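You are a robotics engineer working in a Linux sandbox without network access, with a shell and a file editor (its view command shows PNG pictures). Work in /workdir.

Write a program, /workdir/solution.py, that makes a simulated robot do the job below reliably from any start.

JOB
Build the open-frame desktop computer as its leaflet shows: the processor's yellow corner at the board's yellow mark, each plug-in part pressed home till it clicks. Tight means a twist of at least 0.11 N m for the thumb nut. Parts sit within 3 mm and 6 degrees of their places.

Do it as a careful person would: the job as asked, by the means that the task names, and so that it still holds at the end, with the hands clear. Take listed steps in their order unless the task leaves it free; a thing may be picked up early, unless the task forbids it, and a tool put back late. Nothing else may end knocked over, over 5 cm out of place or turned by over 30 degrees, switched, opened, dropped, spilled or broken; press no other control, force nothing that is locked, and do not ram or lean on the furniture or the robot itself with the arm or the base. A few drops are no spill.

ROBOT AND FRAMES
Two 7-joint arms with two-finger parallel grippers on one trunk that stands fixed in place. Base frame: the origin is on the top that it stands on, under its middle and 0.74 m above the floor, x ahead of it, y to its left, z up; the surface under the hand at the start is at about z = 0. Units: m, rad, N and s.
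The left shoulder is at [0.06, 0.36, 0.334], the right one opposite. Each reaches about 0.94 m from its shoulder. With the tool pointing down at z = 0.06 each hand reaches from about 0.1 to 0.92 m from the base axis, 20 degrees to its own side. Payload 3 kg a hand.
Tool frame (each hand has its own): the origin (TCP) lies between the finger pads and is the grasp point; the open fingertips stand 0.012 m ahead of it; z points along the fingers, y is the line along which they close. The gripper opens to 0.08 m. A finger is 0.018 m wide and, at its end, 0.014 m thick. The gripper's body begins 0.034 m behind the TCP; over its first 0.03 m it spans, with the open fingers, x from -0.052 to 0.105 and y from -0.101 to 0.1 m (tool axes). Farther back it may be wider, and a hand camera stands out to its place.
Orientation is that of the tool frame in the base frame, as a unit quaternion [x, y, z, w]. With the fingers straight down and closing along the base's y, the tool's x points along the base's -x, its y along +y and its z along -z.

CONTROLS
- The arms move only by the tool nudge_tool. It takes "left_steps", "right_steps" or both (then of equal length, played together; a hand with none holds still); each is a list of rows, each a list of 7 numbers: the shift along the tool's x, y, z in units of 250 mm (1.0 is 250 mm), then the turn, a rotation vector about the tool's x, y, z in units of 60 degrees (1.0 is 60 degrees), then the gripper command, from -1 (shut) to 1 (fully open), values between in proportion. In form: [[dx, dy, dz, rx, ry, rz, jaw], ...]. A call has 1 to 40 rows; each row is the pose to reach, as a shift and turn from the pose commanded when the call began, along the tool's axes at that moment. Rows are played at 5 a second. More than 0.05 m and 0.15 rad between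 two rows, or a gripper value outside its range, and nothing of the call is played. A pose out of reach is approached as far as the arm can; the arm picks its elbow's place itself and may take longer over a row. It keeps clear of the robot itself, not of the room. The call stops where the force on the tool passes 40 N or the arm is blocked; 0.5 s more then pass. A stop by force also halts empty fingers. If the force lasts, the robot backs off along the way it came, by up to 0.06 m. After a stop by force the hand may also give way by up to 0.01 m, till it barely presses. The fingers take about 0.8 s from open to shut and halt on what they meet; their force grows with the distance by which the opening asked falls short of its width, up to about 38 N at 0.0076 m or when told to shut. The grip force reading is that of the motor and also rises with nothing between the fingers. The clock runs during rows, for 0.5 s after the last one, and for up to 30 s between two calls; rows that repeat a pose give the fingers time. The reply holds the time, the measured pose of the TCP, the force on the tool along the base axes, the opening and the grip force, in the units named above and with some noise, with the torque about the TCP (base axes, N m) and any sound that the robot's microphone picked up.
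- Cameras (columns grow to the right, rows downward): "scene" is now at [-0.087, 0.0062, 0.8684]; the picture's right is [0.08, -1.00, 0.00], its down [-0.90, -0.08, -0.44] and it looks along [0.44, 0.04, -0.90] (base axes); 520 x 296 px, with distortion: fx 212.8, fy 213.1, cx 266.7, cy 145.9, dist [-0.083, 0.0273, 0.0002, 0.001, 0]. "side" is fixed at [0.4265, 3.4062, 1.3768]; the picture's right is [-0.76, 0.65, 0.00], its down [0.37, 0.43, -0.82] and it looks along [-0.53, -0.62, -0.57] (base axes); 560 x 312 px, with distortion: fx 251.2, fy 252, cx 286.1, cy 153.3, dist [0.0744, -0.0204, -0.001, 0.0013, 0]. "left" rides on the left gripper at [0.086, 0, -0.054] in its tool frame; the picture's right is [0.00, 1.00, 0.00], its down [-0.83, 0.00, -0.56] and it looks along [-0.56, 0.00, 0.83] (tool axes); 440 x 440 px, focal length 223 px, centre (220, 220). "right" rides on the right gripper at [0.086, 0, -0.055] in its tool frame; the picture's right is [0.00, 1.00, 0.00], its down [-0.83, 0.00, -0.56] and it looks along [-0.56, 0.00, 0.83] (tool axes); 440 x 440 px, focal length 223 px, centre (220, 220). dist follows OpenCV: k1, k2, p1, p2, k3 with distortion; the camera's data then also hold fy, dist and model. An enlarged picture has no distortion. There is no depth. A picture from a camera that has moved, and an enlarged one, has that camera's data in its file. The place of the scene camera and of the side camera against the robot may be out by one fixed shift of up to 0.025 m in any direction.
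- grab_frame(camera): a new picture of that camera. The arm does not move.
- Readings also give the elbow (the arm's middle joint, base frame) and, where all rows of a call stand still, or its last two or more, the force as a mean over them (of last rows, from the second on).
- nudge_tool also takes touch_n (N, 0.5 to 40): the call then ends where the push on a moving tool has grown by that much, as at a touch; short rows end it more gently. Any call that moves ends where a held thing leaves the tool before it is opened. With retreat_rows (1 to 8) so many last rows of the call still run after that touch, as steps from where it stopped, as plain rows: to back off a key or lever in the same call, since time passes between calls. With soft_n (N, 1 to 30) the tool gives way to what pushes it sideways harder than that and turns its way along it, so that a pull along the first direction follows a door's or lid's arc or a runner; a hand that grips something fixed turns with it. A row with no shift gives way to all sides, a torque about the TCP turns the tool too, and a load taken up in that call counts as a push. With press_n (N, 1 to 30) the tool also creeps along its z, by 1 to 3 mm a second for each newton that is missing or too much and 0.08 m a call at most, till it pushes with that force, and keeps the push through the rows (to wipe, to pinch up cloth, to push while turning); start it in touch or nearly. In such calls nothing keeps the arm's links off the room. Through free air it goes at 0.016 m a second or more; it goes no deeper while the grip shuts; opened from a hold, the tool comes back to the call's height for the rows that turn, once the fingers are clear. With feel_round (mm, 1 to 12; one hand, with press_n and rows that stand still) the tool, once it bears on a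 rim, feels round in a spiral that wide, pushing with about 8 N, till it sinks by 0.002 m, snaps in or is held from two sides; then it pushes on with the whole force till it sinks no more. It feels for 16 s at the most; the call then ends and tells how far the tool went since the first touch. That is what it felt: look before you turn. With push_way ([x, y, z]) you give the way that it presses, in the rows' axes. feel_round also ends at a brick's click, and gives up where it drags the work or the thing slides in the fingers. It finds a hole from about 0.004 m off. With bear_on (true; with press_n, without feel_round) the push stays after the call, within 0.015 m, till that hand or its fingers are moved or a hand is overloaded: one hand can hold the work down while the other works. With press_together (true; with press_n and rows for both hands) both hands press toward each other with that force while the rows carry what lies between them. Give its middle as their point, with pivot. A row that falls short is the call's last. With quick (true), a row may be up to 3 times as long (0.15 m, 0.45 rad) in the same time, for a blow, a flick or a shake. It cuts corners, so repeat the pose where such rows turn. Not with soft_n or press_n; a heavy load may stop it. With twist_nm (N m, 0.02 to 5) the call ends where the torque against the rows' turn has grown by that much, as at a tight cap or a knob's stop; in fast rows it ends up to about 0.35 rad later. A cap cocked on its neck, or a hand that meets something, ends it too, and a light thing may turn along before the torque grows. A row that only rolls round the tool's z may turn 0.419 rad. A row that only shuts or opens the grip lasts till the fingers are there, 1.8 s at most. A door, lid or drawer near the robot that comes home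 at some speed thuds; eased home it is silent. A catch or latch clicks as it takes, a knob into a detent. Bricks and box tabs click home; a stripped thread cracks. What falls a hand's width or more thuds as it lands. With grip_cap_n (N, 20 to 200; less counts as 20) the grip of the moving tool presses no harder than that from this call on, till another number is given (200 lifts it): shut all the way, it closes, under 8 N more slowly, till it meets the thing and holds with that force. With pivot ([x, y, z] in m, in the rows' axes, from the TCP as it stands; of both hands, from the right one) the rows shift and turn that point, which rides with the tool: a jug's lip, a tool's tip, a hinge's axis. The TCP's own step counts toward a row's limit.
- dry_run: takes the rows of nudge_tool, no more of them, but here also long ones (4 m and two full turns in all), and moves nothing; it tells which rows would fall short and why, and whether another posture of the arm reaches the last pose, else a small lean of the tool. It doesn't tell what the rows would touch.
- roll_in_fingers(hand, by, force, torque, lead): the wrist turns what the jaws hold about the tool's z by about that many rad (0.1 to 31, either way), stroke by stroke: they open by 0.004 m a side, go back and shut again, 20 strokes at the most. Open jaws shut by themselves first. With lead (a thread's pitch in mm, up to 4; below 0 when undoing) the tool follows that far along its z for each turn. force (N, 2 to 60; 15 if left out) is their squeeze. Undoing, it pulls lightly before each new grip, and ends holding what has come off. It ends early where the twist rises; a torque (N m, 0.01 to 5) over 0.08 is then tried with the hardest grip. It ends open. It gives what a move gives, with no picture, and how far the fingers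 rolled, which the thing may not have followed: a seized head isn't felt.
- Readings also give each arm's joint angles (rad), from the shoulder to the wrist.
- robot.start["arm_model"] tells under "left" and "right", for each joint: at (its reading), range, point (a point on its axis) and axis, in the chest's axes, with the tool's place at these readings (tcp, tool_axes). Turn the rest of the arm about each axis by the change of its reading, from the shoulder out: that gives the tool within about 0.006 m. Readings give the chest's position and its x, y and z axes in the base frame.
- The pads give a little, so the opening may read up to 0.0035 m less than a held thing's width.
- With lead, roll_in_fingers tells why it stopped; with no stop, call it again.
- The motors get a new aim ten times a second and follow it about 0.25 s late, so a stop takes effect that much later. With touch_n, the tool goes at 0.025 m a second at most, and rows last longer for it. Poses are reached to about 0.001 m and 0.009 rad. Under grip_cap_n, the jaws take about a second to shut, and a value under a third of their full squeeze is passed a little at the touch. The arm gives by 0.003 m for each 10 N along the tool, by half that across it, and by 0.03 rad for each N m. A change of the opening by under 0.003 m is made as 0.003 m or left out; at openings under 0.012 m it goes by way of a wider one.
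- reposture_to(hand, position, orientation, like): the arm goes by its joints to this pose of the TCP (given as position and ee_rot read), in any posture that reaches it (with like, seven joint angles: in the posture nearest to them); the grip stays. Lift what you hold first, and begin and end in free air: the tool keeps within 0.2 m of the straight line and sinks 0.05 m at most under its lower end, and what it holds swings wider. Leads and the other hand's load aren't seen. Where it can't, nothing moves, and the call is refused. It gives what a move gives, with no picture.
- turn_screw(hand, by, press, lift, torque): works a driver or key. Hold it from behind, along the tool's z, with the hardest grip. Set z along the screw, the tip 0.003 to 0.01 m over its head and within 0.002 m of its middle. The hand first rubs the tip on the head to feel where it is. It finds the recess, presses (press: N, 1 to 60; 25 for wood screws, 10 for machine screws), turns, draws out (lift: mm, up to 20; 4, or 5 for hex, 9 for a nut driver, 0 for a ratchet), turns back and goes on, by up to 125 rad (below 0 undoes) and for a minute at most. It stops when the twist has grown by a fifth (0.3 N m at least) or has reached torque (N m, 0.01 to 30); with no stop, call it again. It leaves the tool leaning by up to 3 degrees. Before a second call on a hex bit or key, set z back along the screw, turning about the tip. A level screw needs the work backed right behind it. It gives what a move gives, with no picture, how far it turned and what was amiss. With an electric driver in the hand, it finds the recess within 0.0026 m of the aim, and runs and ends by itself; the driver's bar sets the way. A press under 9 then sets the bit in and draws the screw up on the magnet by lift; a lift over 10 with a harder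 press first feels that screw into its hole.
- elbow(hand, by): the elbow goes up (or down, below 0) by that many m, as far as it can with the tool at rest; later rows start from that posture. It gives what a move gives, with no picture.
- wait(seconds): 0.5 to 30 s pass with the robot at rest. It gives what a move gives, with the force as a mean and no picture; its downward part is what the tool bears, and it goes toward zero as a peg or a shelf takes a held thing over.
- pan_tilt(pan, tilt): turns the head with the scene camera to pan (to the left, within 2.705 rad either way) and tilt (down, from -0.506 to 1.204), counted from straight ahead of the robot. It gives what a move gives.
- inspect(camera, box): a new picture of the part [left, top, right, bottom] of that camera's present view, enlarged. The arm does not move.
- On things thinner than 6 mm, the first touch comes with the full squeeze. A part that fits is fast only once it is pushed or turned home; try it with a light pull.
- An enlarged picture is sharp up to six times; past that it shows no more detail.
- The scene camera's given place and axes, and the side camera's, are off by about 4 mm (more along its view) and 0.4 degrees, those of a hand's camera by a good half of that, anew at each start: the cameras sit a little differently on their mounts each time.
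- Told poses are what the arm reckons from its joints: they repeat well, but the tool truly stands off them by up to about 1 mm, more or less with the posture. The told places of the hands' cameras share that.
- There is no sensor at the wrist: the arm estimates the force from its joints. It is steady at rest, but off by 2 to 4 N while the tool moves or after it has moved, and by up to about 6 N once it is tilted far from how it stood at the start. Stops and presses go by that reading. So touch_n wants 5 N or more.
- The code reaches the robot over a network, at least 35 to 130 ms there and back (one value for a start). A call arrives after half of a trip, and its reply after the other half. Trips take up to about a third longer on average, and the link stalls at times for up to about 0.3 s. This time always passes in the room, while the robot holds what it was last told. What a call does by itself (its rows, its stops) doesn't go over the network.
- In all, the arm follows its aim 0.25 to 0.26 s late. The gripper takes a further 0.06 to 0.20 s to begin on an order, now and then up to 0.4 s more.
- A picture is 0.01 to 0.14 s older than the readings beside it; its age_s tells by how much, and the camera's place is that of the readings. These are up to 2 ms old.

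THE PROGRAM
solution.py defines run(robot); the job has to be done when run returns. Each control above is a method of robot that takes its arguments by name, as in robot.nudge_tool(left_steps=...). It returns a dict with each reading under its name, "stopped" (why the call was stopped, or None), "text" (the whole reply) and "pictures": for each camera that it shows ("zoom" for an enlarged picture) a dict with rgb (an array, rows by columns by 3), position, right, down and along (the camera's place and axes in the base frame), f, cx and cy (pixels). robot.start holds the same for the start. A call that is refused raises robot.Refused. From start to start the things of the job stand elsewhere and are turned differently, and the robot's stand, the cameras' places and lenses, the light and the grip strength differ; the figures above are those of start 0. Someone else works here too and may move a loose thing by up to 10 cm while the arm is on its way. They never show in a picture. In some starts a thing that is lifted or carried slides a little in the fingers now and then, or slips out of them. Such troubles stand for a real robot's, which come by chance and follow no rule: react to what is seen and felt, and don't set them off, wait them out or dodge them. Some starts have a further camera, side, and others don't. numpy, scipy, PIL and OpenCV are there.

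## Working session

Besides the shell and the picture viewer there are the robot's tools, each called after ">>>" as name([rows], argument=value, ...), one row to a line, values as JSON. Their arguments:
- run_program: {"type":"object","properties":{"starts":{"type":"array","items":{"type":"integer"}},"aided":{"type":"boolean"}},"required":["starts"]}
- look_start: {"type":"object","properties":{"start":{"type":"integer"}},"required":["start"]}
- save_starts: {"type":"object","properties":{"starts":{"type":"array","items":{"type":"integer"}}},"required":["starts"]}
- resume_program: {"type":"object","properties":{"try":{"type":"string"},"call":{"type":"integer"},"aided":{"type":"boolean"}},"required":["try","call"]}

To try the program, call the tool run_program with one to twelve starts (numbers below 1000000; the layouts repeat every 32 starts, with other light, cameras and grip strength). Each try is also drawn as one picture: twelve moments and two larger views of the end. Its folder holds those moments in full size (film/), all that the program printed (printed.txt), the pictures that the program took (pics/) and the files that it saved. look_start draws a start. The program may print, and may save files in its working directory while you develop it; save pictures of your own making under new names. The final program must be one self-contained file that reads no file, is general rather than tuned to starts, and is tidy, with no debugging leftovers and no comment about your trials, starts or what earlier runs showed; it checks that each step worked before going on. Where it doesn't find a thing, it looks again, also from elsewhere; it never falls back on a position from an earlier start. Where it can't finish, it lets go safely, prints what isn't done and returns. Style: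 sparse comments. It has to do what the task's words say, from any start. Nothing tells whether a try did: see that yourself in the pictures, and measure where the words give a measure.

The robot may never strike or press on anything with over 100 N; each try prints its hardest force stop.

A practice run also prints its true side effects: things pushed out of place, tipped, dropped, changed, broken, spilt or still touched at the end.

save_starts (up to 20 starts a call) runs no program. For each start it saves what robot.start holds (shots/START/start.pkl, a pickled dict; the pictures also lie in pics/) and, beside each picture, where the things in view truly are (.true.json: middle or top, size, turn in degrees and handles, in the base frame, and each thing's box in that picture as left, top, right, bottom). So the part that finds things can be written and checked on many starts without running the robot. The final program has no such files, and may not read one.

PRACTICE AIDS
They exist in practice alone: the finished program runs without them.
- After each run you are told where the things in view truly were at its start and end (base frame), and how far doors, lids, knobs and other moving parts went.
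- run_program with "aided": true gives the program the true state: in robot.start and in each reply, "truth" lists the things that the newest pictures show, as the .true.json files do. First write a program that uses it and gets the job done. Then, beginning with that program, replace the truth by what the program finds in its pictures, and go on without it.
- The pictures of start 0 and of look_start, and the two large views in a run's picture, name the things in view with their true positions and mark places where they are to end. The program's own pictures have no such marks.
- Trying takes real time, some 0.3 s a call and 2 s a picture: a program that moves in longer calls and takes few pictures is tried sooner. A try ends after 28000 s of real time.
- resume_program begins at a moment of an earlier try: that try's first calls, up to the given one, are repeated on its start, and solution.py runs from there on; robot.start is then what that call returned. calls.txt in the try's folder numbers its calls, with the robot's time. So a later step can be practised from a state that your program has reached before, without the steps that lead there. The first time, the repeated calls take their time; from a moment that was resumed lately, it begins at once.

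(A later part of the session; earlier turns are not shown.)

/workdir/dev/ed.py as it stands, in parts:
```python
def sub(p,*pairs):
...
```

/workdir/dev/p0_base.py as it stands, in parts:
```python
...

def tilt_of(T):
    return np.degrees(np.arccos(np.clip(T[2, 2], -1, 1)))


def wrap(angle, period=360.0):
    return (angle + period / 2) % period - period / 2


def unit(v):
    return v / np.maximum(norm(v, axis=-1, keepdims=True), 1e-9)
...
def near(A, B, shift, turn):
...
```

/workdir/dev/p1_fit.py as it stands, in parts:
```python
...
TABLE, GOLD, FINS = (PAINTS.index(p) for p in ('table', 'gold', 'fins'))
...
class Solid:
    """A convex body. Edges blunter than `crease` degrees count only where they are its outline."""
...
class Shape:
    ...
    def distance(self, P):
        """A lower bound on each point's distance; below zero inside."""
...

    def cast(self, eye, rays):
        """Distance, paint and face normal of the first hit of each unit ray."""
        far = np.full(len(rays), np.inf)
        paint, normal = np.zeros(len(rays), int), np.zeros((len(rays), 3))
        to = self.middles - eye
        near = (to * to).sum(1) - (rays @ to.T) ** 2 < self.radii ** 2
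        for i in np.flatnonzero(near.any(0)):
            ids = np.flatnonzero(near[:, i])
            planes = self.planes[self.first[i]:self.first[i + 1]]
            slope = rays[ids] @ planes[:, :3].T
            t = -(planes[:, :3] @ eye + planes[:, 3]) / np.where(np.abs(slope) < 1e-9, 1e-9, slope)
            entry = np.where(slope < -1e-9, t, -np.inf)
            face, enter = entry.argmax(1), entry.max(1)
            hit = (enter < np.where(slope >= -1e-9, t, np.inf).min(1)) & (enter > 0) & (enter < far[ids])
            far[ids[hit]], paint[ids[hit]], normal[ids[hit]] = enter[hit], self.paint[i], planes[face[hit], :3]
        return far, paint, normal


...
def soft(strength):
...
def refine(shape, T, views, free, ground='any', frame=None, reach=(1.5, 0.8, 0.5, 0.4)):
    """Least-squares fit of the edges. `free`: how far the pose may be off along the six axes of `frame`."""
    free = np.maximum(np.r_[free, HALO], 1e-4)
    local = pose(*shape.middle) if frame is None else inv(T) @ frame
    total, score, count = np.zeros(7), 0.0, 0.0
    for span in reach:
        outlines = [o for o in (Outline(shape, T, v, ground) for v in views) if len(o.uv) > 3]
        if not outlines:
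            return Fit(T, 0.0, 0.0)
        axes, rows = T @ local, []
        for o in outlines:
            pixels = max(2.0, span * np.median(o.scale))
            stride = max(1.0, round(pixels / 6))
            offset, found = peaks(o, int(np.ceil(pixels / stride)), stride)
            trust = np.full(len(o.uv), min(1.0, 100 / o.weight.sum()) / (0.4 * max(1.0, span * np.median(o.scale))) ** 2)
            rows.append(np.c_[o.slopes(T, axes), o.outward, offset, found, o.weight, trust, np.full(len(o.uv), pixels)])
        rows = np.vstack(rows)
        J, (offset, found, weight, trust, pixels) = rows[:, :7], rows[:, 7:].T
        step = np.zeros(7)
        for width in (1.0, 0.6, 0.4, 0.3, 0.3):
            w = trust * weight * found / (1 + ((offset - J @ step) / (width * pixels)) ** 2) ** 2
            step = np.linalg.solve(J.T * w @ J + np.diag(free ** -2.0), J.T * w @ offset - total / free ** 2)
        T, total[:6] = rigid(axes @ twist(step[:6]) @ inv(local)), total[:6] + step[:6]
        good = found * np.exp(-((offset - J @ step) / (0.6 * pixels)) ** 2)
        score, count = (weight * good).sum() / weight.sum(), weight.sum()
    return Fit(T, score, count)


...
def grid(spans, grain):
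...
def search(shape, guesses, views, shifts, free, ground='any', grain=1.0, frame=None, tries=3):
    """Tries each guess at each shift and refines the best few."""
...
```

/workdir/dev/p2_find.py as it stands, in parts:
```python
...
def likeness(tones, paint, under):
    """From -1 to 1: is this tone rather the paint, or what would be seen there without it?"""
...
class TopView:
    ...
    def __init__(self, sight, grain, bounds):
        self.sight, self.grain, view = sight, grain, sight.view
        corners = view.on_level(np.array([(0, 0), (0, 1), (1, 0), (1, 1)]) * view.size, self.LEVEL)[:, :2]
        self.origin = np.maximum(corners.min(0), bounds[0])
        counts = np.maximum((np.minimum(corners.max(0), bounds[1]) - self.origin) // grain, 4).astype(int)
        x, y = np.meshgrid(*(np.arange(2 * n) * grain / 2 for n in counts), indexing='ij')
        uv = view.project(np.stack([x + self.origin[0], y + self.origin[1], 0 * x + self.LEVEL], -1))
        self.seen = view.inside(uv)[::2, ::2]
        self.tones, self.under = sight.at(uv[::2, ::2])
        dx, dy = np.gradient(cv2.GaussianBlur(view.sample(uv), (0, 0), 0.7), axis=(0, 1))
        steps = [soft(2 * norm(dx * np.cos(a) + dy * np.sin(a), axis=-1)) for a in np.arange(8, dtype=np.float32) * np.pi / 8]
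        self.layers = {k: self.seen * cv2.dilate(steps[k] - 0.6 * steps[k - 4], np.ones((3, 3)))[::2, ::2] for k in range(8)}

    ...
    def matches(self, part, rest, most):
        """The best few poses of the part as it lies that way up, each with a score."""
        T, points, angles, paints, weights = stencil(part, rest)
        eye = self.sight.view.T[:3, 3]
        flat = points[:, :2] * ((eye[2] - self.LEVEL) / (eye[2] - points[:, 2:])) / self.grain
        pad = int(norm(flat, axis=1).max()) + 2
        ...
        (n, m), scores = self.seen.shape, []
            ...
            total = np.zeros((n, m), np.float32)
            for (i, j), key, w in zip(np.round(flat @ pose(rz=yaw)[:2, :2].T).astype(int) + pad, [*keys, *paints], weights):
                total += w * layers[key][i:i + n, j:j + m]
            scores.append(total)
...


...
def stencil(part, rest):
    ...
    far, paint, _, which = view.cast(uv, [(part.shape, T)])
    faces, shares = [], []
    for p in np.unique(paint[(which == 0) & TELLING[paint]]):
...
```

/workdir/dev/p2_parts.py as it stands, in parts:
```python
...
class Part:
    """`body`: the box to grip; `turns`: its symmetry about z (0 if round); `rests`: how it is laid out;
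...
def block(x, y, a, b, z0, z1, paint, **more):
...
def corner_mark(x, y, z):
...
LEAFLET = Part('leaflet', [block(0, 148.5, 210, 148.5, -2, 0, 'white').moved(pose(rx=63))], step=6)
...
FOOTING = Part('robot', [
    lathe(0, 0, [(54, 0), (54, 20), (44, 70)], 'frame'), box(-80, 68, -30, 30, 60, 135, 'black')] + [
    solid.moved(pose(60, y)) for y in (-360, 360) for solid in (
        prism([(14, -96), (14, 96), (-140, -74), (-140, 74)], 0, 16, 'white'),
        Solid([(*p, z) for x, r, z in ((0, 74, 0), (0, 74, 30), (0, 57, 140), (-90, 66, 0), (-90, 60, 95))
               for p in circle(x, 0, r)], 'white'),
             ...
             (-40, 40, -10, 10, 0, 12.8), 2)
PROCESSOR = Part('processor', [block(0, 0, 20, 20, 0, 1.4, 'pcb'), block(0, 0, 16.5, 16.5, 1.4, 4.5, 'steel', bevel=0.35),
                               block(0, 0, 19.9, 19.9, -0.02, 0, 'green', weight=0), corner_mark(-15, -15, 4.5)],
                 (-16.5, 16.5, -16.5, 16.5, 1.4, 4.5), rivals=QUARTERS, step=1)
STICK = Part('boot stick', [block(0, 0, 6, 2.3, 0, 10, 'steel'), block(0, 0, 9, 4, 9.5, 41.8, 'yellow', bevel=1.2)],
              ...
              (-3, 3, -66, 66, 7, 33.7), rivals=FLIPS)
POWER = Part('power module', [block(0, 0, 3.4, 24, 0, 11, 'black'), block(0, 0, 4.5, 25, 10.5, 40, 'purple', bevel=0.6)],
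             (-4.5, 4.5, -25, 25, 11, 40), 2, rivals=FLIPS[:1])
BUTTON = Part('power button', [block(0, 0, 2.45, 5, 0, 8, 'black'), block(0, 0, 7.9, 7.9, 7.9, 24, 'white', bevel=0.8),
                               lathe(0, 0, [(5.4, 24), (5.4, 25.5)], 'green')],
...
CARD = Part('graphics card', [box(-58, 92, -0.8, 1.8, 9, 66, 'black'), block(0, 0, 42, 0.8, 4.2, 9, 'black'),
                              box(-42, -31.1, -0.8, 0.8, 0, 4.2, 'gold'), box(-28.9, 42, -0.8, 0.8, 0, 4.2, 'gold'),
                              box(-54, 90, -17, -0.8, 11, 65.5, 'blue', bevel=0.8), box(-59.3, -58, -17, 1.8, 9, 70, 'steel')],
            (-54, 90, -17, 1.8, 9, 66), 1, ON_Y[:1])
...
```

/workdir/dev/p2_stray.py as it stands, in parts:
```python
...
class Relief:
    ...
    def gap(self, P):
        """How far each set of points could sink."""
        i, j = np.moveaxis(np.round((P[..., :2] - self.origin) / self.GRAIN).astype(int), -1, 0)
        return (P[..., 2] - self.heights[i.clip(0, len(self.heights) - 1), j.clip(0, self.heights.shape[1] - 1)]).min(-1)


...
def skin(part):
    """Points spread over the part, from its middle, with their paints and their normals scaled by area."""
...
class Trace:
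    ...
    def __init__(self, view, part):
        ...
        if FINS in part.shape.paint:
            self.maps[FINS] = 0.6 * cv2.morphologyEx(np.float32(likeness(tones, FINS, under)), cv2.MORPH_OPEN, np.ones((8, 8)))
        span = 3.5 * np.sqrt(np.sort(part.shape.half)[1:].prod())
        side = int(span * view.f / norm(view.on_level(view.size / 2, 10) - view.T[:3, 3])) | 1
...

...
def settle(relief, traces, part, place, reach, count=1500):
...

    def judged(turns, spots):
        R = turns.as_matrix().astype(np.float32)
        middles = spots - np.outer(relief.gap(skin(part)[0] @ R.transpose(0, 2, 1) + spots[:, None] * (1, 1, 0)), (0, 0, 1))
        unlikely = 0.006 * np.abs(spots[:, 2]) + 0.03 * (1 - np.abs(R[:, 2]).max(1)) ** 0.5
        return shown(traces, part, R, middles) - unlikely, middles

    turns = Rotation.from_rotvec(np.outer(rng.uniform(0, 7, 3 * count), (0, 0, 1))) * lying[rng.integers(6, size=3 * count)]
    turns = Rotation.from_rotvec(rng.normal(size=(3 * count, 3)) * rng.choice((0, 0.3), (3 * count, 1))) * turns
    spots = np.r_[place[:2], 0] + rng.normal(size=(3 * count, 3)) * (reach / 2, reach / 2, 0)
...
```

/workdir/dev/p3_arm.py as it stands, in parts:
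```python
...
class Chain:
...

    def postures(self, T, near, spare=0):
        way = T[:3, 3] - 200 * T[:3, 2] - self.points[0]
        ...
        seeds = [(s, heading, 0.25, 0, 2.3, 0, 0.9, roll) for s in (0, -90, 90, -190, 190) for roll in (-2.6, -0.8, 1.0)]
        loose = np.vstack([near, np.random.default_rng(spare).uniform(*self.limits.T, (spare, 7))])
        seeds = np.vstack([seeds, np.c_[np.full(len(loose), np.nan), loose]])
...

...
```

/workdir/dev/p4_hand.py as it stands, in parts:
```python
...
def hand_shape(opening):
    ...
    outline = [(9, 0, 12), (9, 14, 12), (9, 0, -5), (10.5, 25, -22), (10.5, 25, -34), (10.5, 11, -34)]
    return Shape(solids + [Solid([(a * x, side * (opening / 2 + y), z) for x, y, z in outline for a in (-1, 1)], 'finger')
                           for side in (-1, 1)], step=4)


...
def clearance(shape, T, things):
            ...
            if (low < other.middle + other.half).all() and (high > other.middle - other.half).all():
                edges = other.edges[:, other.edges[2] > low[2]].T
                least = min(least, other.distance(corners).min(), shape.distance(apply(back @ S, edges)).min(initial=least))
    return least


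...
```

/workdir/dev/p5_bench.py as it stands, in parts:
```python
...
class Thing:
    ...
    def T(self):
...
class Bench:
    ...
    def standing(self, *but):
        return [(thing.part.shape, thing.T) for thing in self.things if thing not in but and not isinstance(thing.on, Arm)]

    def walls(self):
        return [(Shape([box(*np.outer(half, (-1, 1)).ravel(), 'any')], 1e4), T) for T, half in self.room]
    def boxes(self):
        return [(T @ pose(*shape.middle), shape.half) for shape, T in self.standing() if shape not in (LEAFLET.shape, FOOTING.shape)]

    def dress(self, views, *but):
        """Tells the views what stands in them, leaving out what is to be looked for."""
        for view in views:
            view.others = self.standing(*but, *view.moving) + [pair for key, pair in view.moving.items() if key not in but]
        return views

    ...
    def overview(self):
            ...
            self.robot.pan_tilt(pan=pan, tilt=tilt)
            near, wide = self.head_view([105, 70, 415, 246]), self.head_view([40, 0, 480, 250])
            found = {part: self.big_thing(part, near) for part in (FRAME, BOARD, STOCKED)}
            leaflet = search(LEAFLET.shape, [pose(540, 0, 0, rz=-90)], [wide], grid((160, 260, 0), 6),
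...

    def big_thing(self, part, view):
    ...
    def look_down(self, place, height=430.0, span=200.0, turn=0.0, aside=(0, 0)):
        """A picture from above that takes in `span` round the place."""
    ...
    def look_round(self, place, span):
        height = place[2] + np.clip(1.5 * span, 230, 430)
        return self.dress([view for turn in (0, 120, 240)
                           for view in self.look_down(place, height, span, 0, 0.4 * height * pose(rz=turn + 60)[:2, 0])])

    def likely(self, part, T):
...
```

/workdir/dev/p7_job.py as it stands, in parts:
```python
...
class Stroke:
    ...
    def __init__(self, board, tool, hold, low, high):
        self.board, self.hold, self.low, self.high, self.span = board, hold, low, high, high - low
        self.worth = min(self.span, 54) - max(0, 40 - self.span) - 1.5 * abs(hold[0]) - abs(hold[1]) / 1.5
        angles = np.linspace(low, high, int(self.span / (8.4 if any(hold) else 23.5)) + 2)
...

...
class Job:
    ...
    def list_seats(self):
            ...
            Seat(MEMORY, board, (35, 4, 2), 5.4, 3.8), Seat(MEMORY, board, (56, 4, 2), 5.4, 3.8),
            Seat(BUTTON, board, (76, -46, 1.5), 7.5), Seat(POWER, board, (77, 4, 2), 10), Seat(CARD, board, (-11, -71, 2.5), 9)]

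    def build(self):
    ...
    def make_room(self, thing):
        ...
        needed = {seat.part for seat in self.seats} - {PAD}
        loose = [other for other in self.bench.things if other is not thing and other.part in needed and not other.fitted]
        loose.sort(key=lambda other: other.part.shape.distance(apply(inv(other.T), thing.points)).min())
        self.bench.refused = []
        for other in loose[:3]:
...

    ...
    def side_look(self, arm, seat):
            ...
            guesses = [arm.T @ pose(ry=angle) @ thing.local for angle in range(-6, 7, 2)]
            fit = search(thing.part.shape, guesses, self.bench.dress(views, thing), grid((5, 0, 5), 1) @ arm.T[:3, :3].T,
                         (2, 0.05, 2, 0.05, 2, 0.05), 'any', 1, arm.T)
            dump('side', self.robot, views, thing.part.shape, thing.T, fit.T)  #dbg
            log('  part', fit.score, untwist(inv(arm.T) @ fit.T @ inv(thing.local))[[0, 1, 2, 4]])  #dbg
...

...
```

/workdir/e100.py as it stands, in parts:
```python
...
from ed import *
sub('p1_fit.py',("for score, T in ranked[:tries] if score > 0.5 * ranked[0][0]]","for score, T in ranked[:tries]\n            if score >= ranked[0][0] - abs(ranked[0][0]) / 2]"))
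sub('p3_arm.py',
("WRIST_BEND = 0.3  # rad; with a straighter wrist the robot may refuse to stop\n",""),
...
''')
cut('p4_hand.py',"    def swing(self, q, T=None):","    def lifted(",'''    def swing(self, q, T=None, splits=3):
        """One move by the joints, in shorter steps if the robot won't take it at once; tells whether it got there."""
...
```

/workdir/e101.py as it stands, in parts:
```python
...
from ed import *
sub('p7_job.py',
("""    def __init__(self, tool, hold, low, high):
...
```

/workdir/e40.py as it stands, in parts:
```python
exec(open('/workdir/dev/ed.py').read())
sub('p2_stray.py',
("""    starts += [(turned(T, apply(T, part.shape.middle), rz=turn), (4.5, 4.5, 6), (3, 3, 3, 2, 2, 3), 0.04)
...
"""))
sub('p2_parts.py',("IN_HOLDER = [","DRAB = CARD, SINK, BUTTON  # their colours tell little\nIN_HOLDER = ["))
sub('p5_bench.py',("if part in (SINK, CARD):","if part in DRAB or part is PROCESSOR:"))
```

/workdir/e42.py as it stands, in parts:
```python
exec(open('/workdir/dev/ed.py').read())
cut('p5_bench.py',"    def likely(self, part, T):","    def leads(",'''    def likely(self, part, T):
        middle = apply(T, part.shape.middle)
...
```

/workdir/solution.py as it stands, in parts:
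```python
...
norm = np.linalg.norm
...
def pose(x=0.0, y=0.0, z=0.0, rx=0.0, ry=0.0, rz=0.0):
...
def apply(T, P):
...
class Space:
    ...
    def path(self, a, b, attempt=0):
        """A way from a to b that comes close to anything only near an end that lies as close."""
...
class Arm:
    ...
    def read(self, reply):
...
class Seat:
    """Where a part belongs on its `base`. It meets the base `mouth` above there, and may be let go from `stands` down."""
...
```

```bash
cd /workdir && cp -r dev bak/dev_c16a && python3 - <<'E'
import sys; sys.path.insert(0,'dev')
from ed import *
sub('p1_fit.py',("""            pixels = max(2.0, span * np.median(o.scale))
            stride""","""            scale = span * np.median(o.scale)
            pixels = max(2.0, scale)
            stride"""),
("""trust = np.full(len(o.uv), min(1.0, 100 / o.weight.sum()) / (0.4 * max(1.0, span * np.median(o.scale))) ** 2)""",
 """trust = np.full(len(o.uv), min(1.0, 100 / o.weight.sum()) / (0.4 * max(1.0, scale)) ** 2)"""))
sub('p2_find.py',("""        steps = [soft(2 * norm(dx * np.cos(a) + dy * np.sin(a), axis=-1)) for a in np.arange(8, dtype=np.float32) * np.pi / 8]
""","""        ways = np.arange(8, dtype=np.float32) * np.pi / 8
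        steps = [soft(2 * norm(dx * np.cos(a) + dy * np.sin(a), axis=-1)) for a in ways]
"""),
("""            for (i, j), key, w in zip(np.round(flat @ pose(rz=yaw)[:2, :2].T).astype(int) + pad, [*keys, *paints], weights):
""","""            cells = np.round(flat @ pose(rz=yaw)[:2, :2].T).astype(int) + pad
            for (i, j), key, w in zip(cells, [*keys, *paints], weights):
"""))
sub('p2_stray.py',("""        return (P[..., 2] - self.heights[i.clip(0, len(self.heights) - 1), j.clip(0, self.heights.shape[1] - 1)]).min(-1)
""","""        n, m = self.heights.shape
        return (P[..., 2] - self.heights[i.clip(0, n - 1), j.clip(0, m - 1)]).min(-1)
"""),
("""            self.maps[FINS] = 0.6 * cv2.morphologyEx(np.float32(likeness(tones, FINS, under)), cv2.MORPH_OPEN, np.ones((8, 8)))
""","""            finned = np.float32(likeness(tones, FINS, under))
            self.maps[FINS] = 0.6 * cv2.morphologyEx(finned, cv2.MORPH_OPEN, np.ones((8, 8)))
"""),
("""        middles = spots - np.outer(relief.gap(skin(part)[0] @ R.transpose(0, 2, 1) + spots[:, None] * (1, 1, 0)), (0, 0, 1))
""","""        points = skin(part)[0] @ R.transpose(0, 2, 1) + spots[:, None] * (1, 1, 0)
        middles = spots - np.outer(relief.gap(points), (0, 0, 1))
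"""),
("""    turns = Rotation.from_rotvec(np.outer(rng.uniform(0, 7, 3 * count), (0, 0, 1))) * lying[rng.integers(6, size=3 * count)]
""","""    yaws = Rotation.from_rotvec(np.outer(rng.uniform(0, 7, 3 * count), (0, 0, 1)))
    turns = yaws * lying[rng.integers(6, size=3 * count)]
"""))
sub('p2_parts.py',("""PROCESSOR = Part('processor', [block(0, 0, 20, 20, 0, 1.4, 'pcb'), block(0, 0, 16.5, 16.5, 1.4, 4.5, 'steel', bevel=0.35),
                               block(0, 0, 19.9, 19.9, -0.02, 0, 'green', weight=0), corner_mark(-15, -15, 4.5)],
""","""PROCESSOR = Part('processor', [block(0, 0, 20, 20, 0, 1.4, 'pcb'), block(0, 0, 19.9, 19.9, -0.02, 0, 'green', weight=0),
                               block(0, 0, 16.5, 16.5, 1.4, 4.5, 'steel', bevel=0.35), corner_mark(-15, -15, 4.5)],
"""),
("""POWER = Part('power module', [block(0, 0, 3.4, 24, 0, 11, 'black'), block(0, 0, 4.5, 25, 10.5, 40, 'purple', bevel=0.6)],
""","""POWER = Part('power module', [block(0, 0, 3.4, 24, 0, 11, 'black'),
                              block(0, 0, 4.5, 25, 10.5, 40, 'purple', bevel=0.6)],
"""))
sub('p4_hand.py',("""    return Shape(solids + [Solid([(a * x, side * (opening / 2 + y), z) for x, y, z in outline for a in (-1, 1)], 'finger')
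                           for side in (-1, 1)], step=4)
""","""    solids += [Solid([(a * x, side * (opening / 2 + y), z) for x, y, z in outline for a in (-1, 1)], 'finger')
               for side in (-1, 1)]
    return Shape(solids, step=4)
"""),
("""                edges = other.edges[:, other.edges[2] > low[2]].T
                least = min(least, other.distance(corners).min(), shape.distance(apply(back @ S, edges)).min(initial=least))
""","""                edges = apply(back @ S, other.edges[:, other.edges[2] > low[2]].T)
                least = min(least, other.distance(corners).min(), shape.distance(edges).min(initial=least))
"""))
sub('p5_bench.py',("""        return [(thing.part.shape, thing.T) for thing in self.things if thing not in but and not isinstance(thing.on, Arm)]
""","""        return [(thing.part.shape, thing.T) for thing in self.things
                if thing not in but and not isinstance(thing.on, Arm)]
"""),
("""        return [(T @ pose(*shape.middle), shape.half) for shape, T in self.standing() if shape not in (LEAFLET.shape, FOOTING.shape)]
""","""        return [(T @ pose(*shape.middle), shape.half) for shape, T in self.standing()
                if shape not in (LEAFLET.shape, FOOTING.shape)]
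"""),
("""            view.others = self.standing(*but, *view.moving) + [pair for key, pair in view.moving.items() if key not in but]
""","""            moving = [pair for key, pair in view.moving.items() if key not in but]
            view.others = self.standing(*but, *view.moving) + moving
"""),
("""        return self.dress([view for turn in (0, 120, 240)
                           for view in self.look_down(place, height, span, 0, 0.4 * height * pose(rz=turn + 60)[:2, 0])])
""","""        asides = [0.4 * height * pose(rz=turn)[:2, 0] for turn in (60, 180, 300)]
        return self.dress([view for aside in asides for view in self.look_down(place, height, span, 0, aside)])
"""))
sub('p7_job.py',("""        loose = [other for other in self.bench.things if other is not thing and other.part in needed and not other.fitted]
""","""        loose = [other for other in self.bench.things
                 if other is not thing and other.part in needed and not other.fitted]
"""),
("""            fit = search(thing.part.shape, guesses, self.bench.dress(views, thing), grid((5, 0, 5), 1) @ arm.T[:3, :3].T,
                         (2, 0.05, 2, 0.05, 2, 0.05), 'any', 1, arm.T)
""","""            shifts, free = grid((5, 0, 5), 1) @ arm.T[:3, :3].T, (2, 0.05, 2, 0.05, 2, 0.05)
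            fit = search(thing.part.shape, guesses, self.bench.dress(views, thing), shifts, free, 'any', 1, arm.T)
"""),
("""Seat(POWER, board, (77, 4, 2), 10), Seat(CARD""","""Seat(POWER, board, (77, 4, 2), 10),
            Seat(CARD"""))
E
python3 wrap.py w | head -80; python3 mk.py final; awk 'length>120' solution.py; wc solution.py
```

```text
        self.layers = {k: self.seen * cv2.dilate(steps[k] - 0.6 * steps[k - 4], np.ones((3, 3)))[::2, ::2]
                       for k in range(8)}
STOCKED = Part('card holder', HOLDER.shape.solids + [s.moved(T) for part, T in IN_HOLDER for s in part.shape.solids],
               step=2.5)
                              box(-54, 90, -17, -0.8, 11, 65.5, 'blue', bevel=0.8),
                              box(-59.3, -58, -17, 1.8, 9, 70, 'steel')],
                   disc(0, 0, 25.8, -0.01, 'black', 48), block(0, 0, 26, 1.5, -0.1, 0, 'orange'),
                   block(0, 0, 1.5, 26, -0.1, 0, 'orange')]
        best = np.concatenate([ids[np.argsort(-scores[ids])[:int(100 * spread) + 2]]
                               for ids in map(np.flatnonzero, ups == np.c_[:6])])
        seeds = [(s, heading, 0.25, 0, 2.3, 0, 0.9, roll) for s in (0, -90, 90, -190, 190)
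                 for roll in (-2.6, -0.8, 1.0)]
HAND_BALLS = np.array([(0, y, -68, 38) for y in (-68, -23, 23, 68)]
                      + [(82, 0, -66, 33), (45, 0, -88, 22), (-38, 0, -63, 26)]
        stops = [q for a, b in zip(path, path[1:])
                 for q in np.linspace(a, b, int(np.abs(b - a)[:6].max() / 1.2) + 2)[1:]]
        steps = [[*(untwist(inv(self.aim) @ T) / np.repeat([250, 60], 3)).tolist(), float(jaw) / 40 - 1]
                 for T, jaw in rows]
    ends = np.array([(edge + np.outer((1, 1, 0), (0, opening / 2, 0))) * (1, side, 1)
                     for edge in PAD_EDGES for side in (-1, 1)])
            views = self.dress(self.look_down(base.middle, 430, 260, turn), base,
                               *(t for t in self.things if t.on is base))
        found += [settle(relief, traces, part, place, part.radius / 2 + 8, 400)[0]
                  for place in traces_on(relief, traces, part)]
        self.room = [(pose(foot + 675, 0, 0), np.array([500, 2000, 2000])),
                     (pose(0, y - 1122, 0), np.array([2000, 500, 2000])),
        return max(((fit.score + 0.5 * sight.painted(part.shape, fit.T)[0], fit.T) for fit in fits),
                   key=lambda pair: pair[0])
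        mat = search(MAT.shape, [shifted(leaflet.T, 180)], [wide], grid((60, 60, 0), 6),
                     (8, 8, 15, 0.1, 0.1, 0.5), 'any', 6)
        (cost, extra, tool), arm = min(((self.easiest(arm, options), arm) for arm in self.bench.arms),
                                       key=lambda pair: pair[0][0])
    return any(shape.cast(apply(inv(T), eye), unit(sight)[None] @ T[:3, :3])[0][0] < norm(sight) - 3
               for shape, T in things)
            fit = search(NUT.shape, [nut.T], views, grid((0, 1, 5), 0.5) @ upright[:3, :3].T,
                         (0.1, 1, 2, 0, 0, 0), 'any', 0.5, upright)
        fit = search(base.part.shape, [base.T], views, grid((4, 4, 0), 1), (2, 2, 1, 0, 0, 0.5),
                     'table', 1, pose(*target))
            return search(base.part.shape, guesses, views, grid((reach, reach, 0), grain), (3, 3, 1, 0, 0, 1),
                          'table', grain, pose(*place))
            room = min(room_for(shifted(tool, z=8), opening, planner.things),
                       clearance(shape, tool @ thing.local, planner.things))
        free = np.min([box_distance(spots, *b) for b in bench.boxes() + bench.room]
                      + [ball_distance(spots, STAND) - 100], 0)
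            cost, grip = min(((cost + tightness(between(giver.grip, second) + 0.7), second)
                              for cost, second in seconds),
            fit = max(fits,
                      key=lambda option: option.score - off_colour(shape, option.T, views) + 0.02 * (option is fit))
            fits = [fit] + [search(shape, [fit.T @ turn], views, grid((3, 3, 0), 1.5),
                                   (3, 3, 1, 0.3, 0.3, 2), 'table', 1.5, axes)
  2663  17186 136262 solution.py
```

```bash
cd /workdir && cat > unused.py <<'E'
import ast,builtins,symtable,collections
src=open('solution.py').read(); t=ast.parse(src)
loads=collections.Counter(n.id for n in ast.walk(t) if isinstance(n,ast.Name) and isinstance(n.ctx,ast.Load))
attrs=collections.Counter(n.attr for n in ast.walk(t) if isinstance(n,ast.Attribute) and isinstance(n.ctx,ast.Load))
top=symtable.symtable(src,'s','exec')
G={s.get_name() for s in top.get_symbols() if s.is_assigned() or s.is_imported() or s.is_namespace()}
for g in sorted(G):
    if not loads[g]: print('unused global',g)
def walk(tab,path):
    for s in tab.get_symbols():
        n=s.get_name()
        if s.is_global() and n not in G and not hasattr(builtins,n): print('UNDEFINED',path,n)
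        if tab.get_type()=='function' and s.is_local() and not s.is_referenced() and n not in('_','.0'):
            def free(t): return any(x.get_name()==n and x.is_free() for c in t.get_children() for x in c.get_symbols())
            if not free(tab): print('unused local',path,n)
        if tab.get_type()=='class' and s.is_namespace() and not attrs[n] and not n.startswith('__'): print('unused method',path,n)
    for c in tab.get_children(): walk(c,path+'.'+c.get_name())
walk(top,'')
for n in ast.walk(t):
    if isinstance(n,ast.Attribute) and isinstance(n.ctx,ast.Store) and not attrs[n.attr]: print('unused attr',n.attr)
E
python3 unused.py; cat dev/dev.py dev/m1.py; cat sm.sh
```

```text
unused global run
unused global tilt_of
unused global wrap
unused local .box inward
unused local .prism z0
unused local .prism z1
unused local .lathe x
unused local .lathe y
unused local .lathe n
unused local .rounded y0
unused local .rounded y1
unused local .Shape.__init__ i
unused local .Shape.__init__ sharp
unused local .Shape.__init__ share
unused local .Outline.slopes P
unused local .search free
unused local .search frame
unused local .search reach
unused local .TopView.__init__ dx
unused local .TopView.__init__ dy
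unused local .TopView.__init__ steps
unused local .level_under point
unused local .level_under down
unused local .stencil shares
unused local .skin cell
unused local .pin_down spin
unused local .Chain.__init__ fore
unused local .Chain.postures heading
unused local .hand_shape opening
unused local .hand_shape outline
unused local .pad_shift opening
unused local .Arm.rows self
unused local .Arm.move step
unused local .Bench.standing but
unused local .Bench.use self
unused local .Bench.overview near
unused local .Bench.missing self
unused local .Bench.look_round height
unused local .Bench.leads self
unused local .equals T
unused local .Planner.arc free
unused local .Planner.endings self
unused local .Planner.endings grip
unused local .Planner.least self
unused local .Planner.least seat
unused local .Stroke.__init__ tool
unused local .Job.come_near self
unused local .Job.depth self
unused local .Job.make_room needed
unused local .Job.attach self
unused local .Job.meetings self
unused local .Job.lay self
unused local .Job.tool_at self
unused local .Job.height self
unused local .Job.ease self
unused local .Job.press top
unused attr hold
import pickle, time, traceback, json, base64, warnings
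warnings.filterwarnings('ignore', 'Gimbal')
np.set_printoptions(suppress=True, precision=2, linewidth=200)
LOG = open('log.txt', 'w')
PARTS = {k: v for k, v in globals().items() if isinstance(v, Part)}
def log(*a):
    print(*[round(float(x), 2) if isinstance(x, (float, np.floating)) else ','.join('%.1f' % v for v in x) if isinstance(x, np.ndarray) and x.ndim == 1 else x for x in a], file=LOG, flush=True)
def show(T):
    return np.r_[T[:3, 3], Rotation.from_matrix(T[:3, :3]).as_euler('xyz', degrees=True)]
class Spy:
    def __init__(s, robot):
        s.r = robot; s.start = robot.start; s.Refused = robot.Refused; s.n = 0; s.full = open('full.txt', 'w'); s.t = 0; s.t0 = time.time()
    def __getattr__(s, name):
        def f(**kw):
            s.n += 1
            brief = {k: (np.round(v[-1], 3).tolist(), len(v)) if k.endswith('_steps') else v for k, v in kw.items()}
            try: r = getattr(s.r, name)(**kw)
            except s.Refused as e:
                log('#%d' % s.n, name, 'REFUSED', e); print('#%d' % s.n, name, brief, 'REFUSED', e, file=s.full, flush=True); raise
            print('#%d' % s.n, name, brief, '\n' + r['text'], file=s.full, flush=True)
            s.t = r.get('t', s.t)
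            if name == 'inspect' or name == 'wait' and 'heard' not in r['text'] and not r['stopped']: pass
            else:
                extra = [l for l in r['text'].split('\n') if l and not l.startswith(('t:', 'left_', 'right_', 'chest', 'head pan', 'left joints allow', 'right joints allow', 'stops so far'))]
                side = kw.get('hand') or ('left' if 'left_steps' in kw else 'right')
                opts = {k: v for k, v in kw.items() if not k.endswith('_steps') and k not in ('hand', 'position', 'orientation', 'like')}
                if (extra or set(opts) - {'touch_n', 'pan', 'tilt'} or r['stopped']) and side + '_position' in r:
                    log('#%d' % s.n, name, opts, 'z %.1f F' % (1000 * r[side + '_position'][2]), np.array(r[side + '_contact_force']), 'Mz', r[side + '_moment'][2], 'w %.1f' % (1000 * r[side + '_grip_width']), ' | '.join(extra).replace('the force on the tool changed by as much as was asked', 'TOUCH').replace("; the commanded pose now lies on the row's line, as far along as the tool got", ' (on line)'))
            return r
        return f
def checkpoint(job, label, *_):
    import io, sys, types
    def plain(o, memo):
        if isinstance(o, Spy): return ('@', 'robot')
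        if isinstance(o, Part): return ('@', [k for k, v in PARTS.items() if v is o][0])
        if type(o).__name__ in ('Thing', 'Arm', 'Bench', 'Job', 'Chain', 'Seat', 'Grip'):
            if id(o) not in memo:
                memo[id(o)] = None; memo[id(o)] = (type(o).__name__, {k: plain(v, memo) for k, v in o.__dict__.items()})
            return ('#', id(o))
        if isinstance(o, list): return [plain(x, memo) for x in o]
        if isinstance(o, tuple): return ('()', [plain(x, memo) for x in o])
        if isinstance(o, dict): return ('{}', [(plain(k, memo), plain(v, memo)) for k, v in o.items()])
        if isinstance(o, View): return None
        return o
    memo = {}; root = plain(job, memo)
    pickle.dump((job.robot.n, root, memo), open('ck_%s.pk' % label, 'wb'))
    log('== checkpoint', label, 'call', job.robot.n, 't', job.robot.t, 'real %.0f' % (time.time() - job.robot.t0))
def restore(data, robot):
    n, root, memo = pickle.loads(data); made = {k: object.__new__(globals()[c]) for k, (c, _) in memo.items()}
    def back(o):
        if isinstance(o, list): return [back(x) for x in o]
        if isinstance(o, tuple):
            t, v = o
            return (robot if v == 'robot' else PARTS[v]) if t == '@' else made[v] if t == '#' else tuple(back(x) for x in v) if t == '()' else {back(a): back(b) for a, b in v}
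        return o
    for k, (c, d) in memo.items(): made[k].__dict__.update({a: back(b) for a, b in d.items()})
    robot.n = n
    for o in made.values():
        for a, v in dict(Bench=dict(refused=[], barren=[], sweeps=1), Job=dict(doubts=[], missing=None, moves=0, fell=False), Thing=dict(doubtful=False, origin=np.eye(4)), Arm=dict(attitude=hand_down(0, 0, 0))).get(type(o).__name__, {}).items(): o.__dict__.setdefault(a, v)
    job = back(root); job.bench.footing = job.bench.things[0]
    return job
def dump(tag, robot, views, shape, T0, T):
    names = {id(p.shape): k for k, p in PARTS.items()}
    def name(sh): return names.get(id(sh)) or [(s.points, s.paint) for s in sh.solids]
    pickle.dump(dict(shape=name(shape), T0=T0, T=T, views=[dict(rgb=v.rgb, f=v.f, c=v.c, T=v.T, others=[(name(s), X) for s, X in v.others]) for v in views]), open('%03d_%s.pk' % (robot.n, tag), 'wb'))
def run(robot):
    robot=Spy(robot)
    try:
        if STATE: job=restore(STATE,robot); [a.read(robot.start) for a in job.bench.arms]
        else: job=Job(robot)
        try:
            if not STATE:
                job.bench.overview(); job.bench.survey(); job.list_seats(); checkpoint(job,'survey')
            job.build()
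        except (Trouble, robot.Refused) as e:
            log('STOPPED',e,traceback.format_exc()); print('Stopped:',e,len(job.seats))
        job.withdraw(); log('END',robot.n,robot.t,job.doubts); print(job.doubts)
    except Exception: log('EXC',traceback.format_exc()); print('EXC')
for d in runs/$1_start*; do echo "== ${d#runs/}"; grep -E 'LOST|TROUBLE|PUT DOWN|MAKE ROOM|UPSIDE|STOPPED|EXC|leant|blocked|thud|pop|crack|go failed|find base|END' $d/log.txt | sed 's/ [-0-9.,]*,[-0-9.,]*$//; s/^#[0-9]* [a-z_]* .*Mz [-0-9.]* //' | cut -c1-110 | head -${2:-30} | paste -s -d';'; done
```

```bash
cd /workdir && python3 - <<'E'
import sys; sys.path.insert(0,'dev')
from ed import *
sub('p0_base.py',("""def tilt_of(T):
    return np.degrees(np.arccos(np.clip(T[2, 2], -1, 1)))


def wrap(angle, period=360.0):
    return (angle + period / 2) % period - period / 2


""",""))
sub('dev.py',("def show(T):","""def tilt_of(T): return np.degrees(np.arccos(np.clip(T[2, 2], -1, 1)))
def wrap(angle, period=360.0): return (angle + period / 2) % period - period / 2
def show(T):"""))
sub('p2_find.py',("faces, shares = [], []","faces = []"))
sub('p7_job.py',("""        self.board, self.hold, self.low, self.high, self.span = board, hold, low, high, high - low
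""","""        self.board, self.low, self.high, self.span = board, low, high, high - low
        self.hold = hold  #dbg
"""))
sub('p5_bench.py',("near, wide = self.head_view","close, wide = self.head_view"),("self.big_thing(part, near)","self.big_thing(part, close)"))
sub('p1_fit.py',("near = (to * to)","passing = (to * to)"),("np.flatnonzero(near.any(0))","np.flatnonzero(passing.any(0))"),("np.flatnonzero(near[:, i])","np.flatnonzero(passing[:, i])"))
sub('p3_arm.py',("def postures(self, T, near, spare=0)","def postures(self, T, q, spare=0)"),("np.vstack([near, np.random","np.vstack([q, np.random"))
E
python3 mk.py final; python3 unused.py | grep -v 'unused local'; awk 'length>120' solution.py; python3 mk.py dev m1.py
```

```text
unused global run
```

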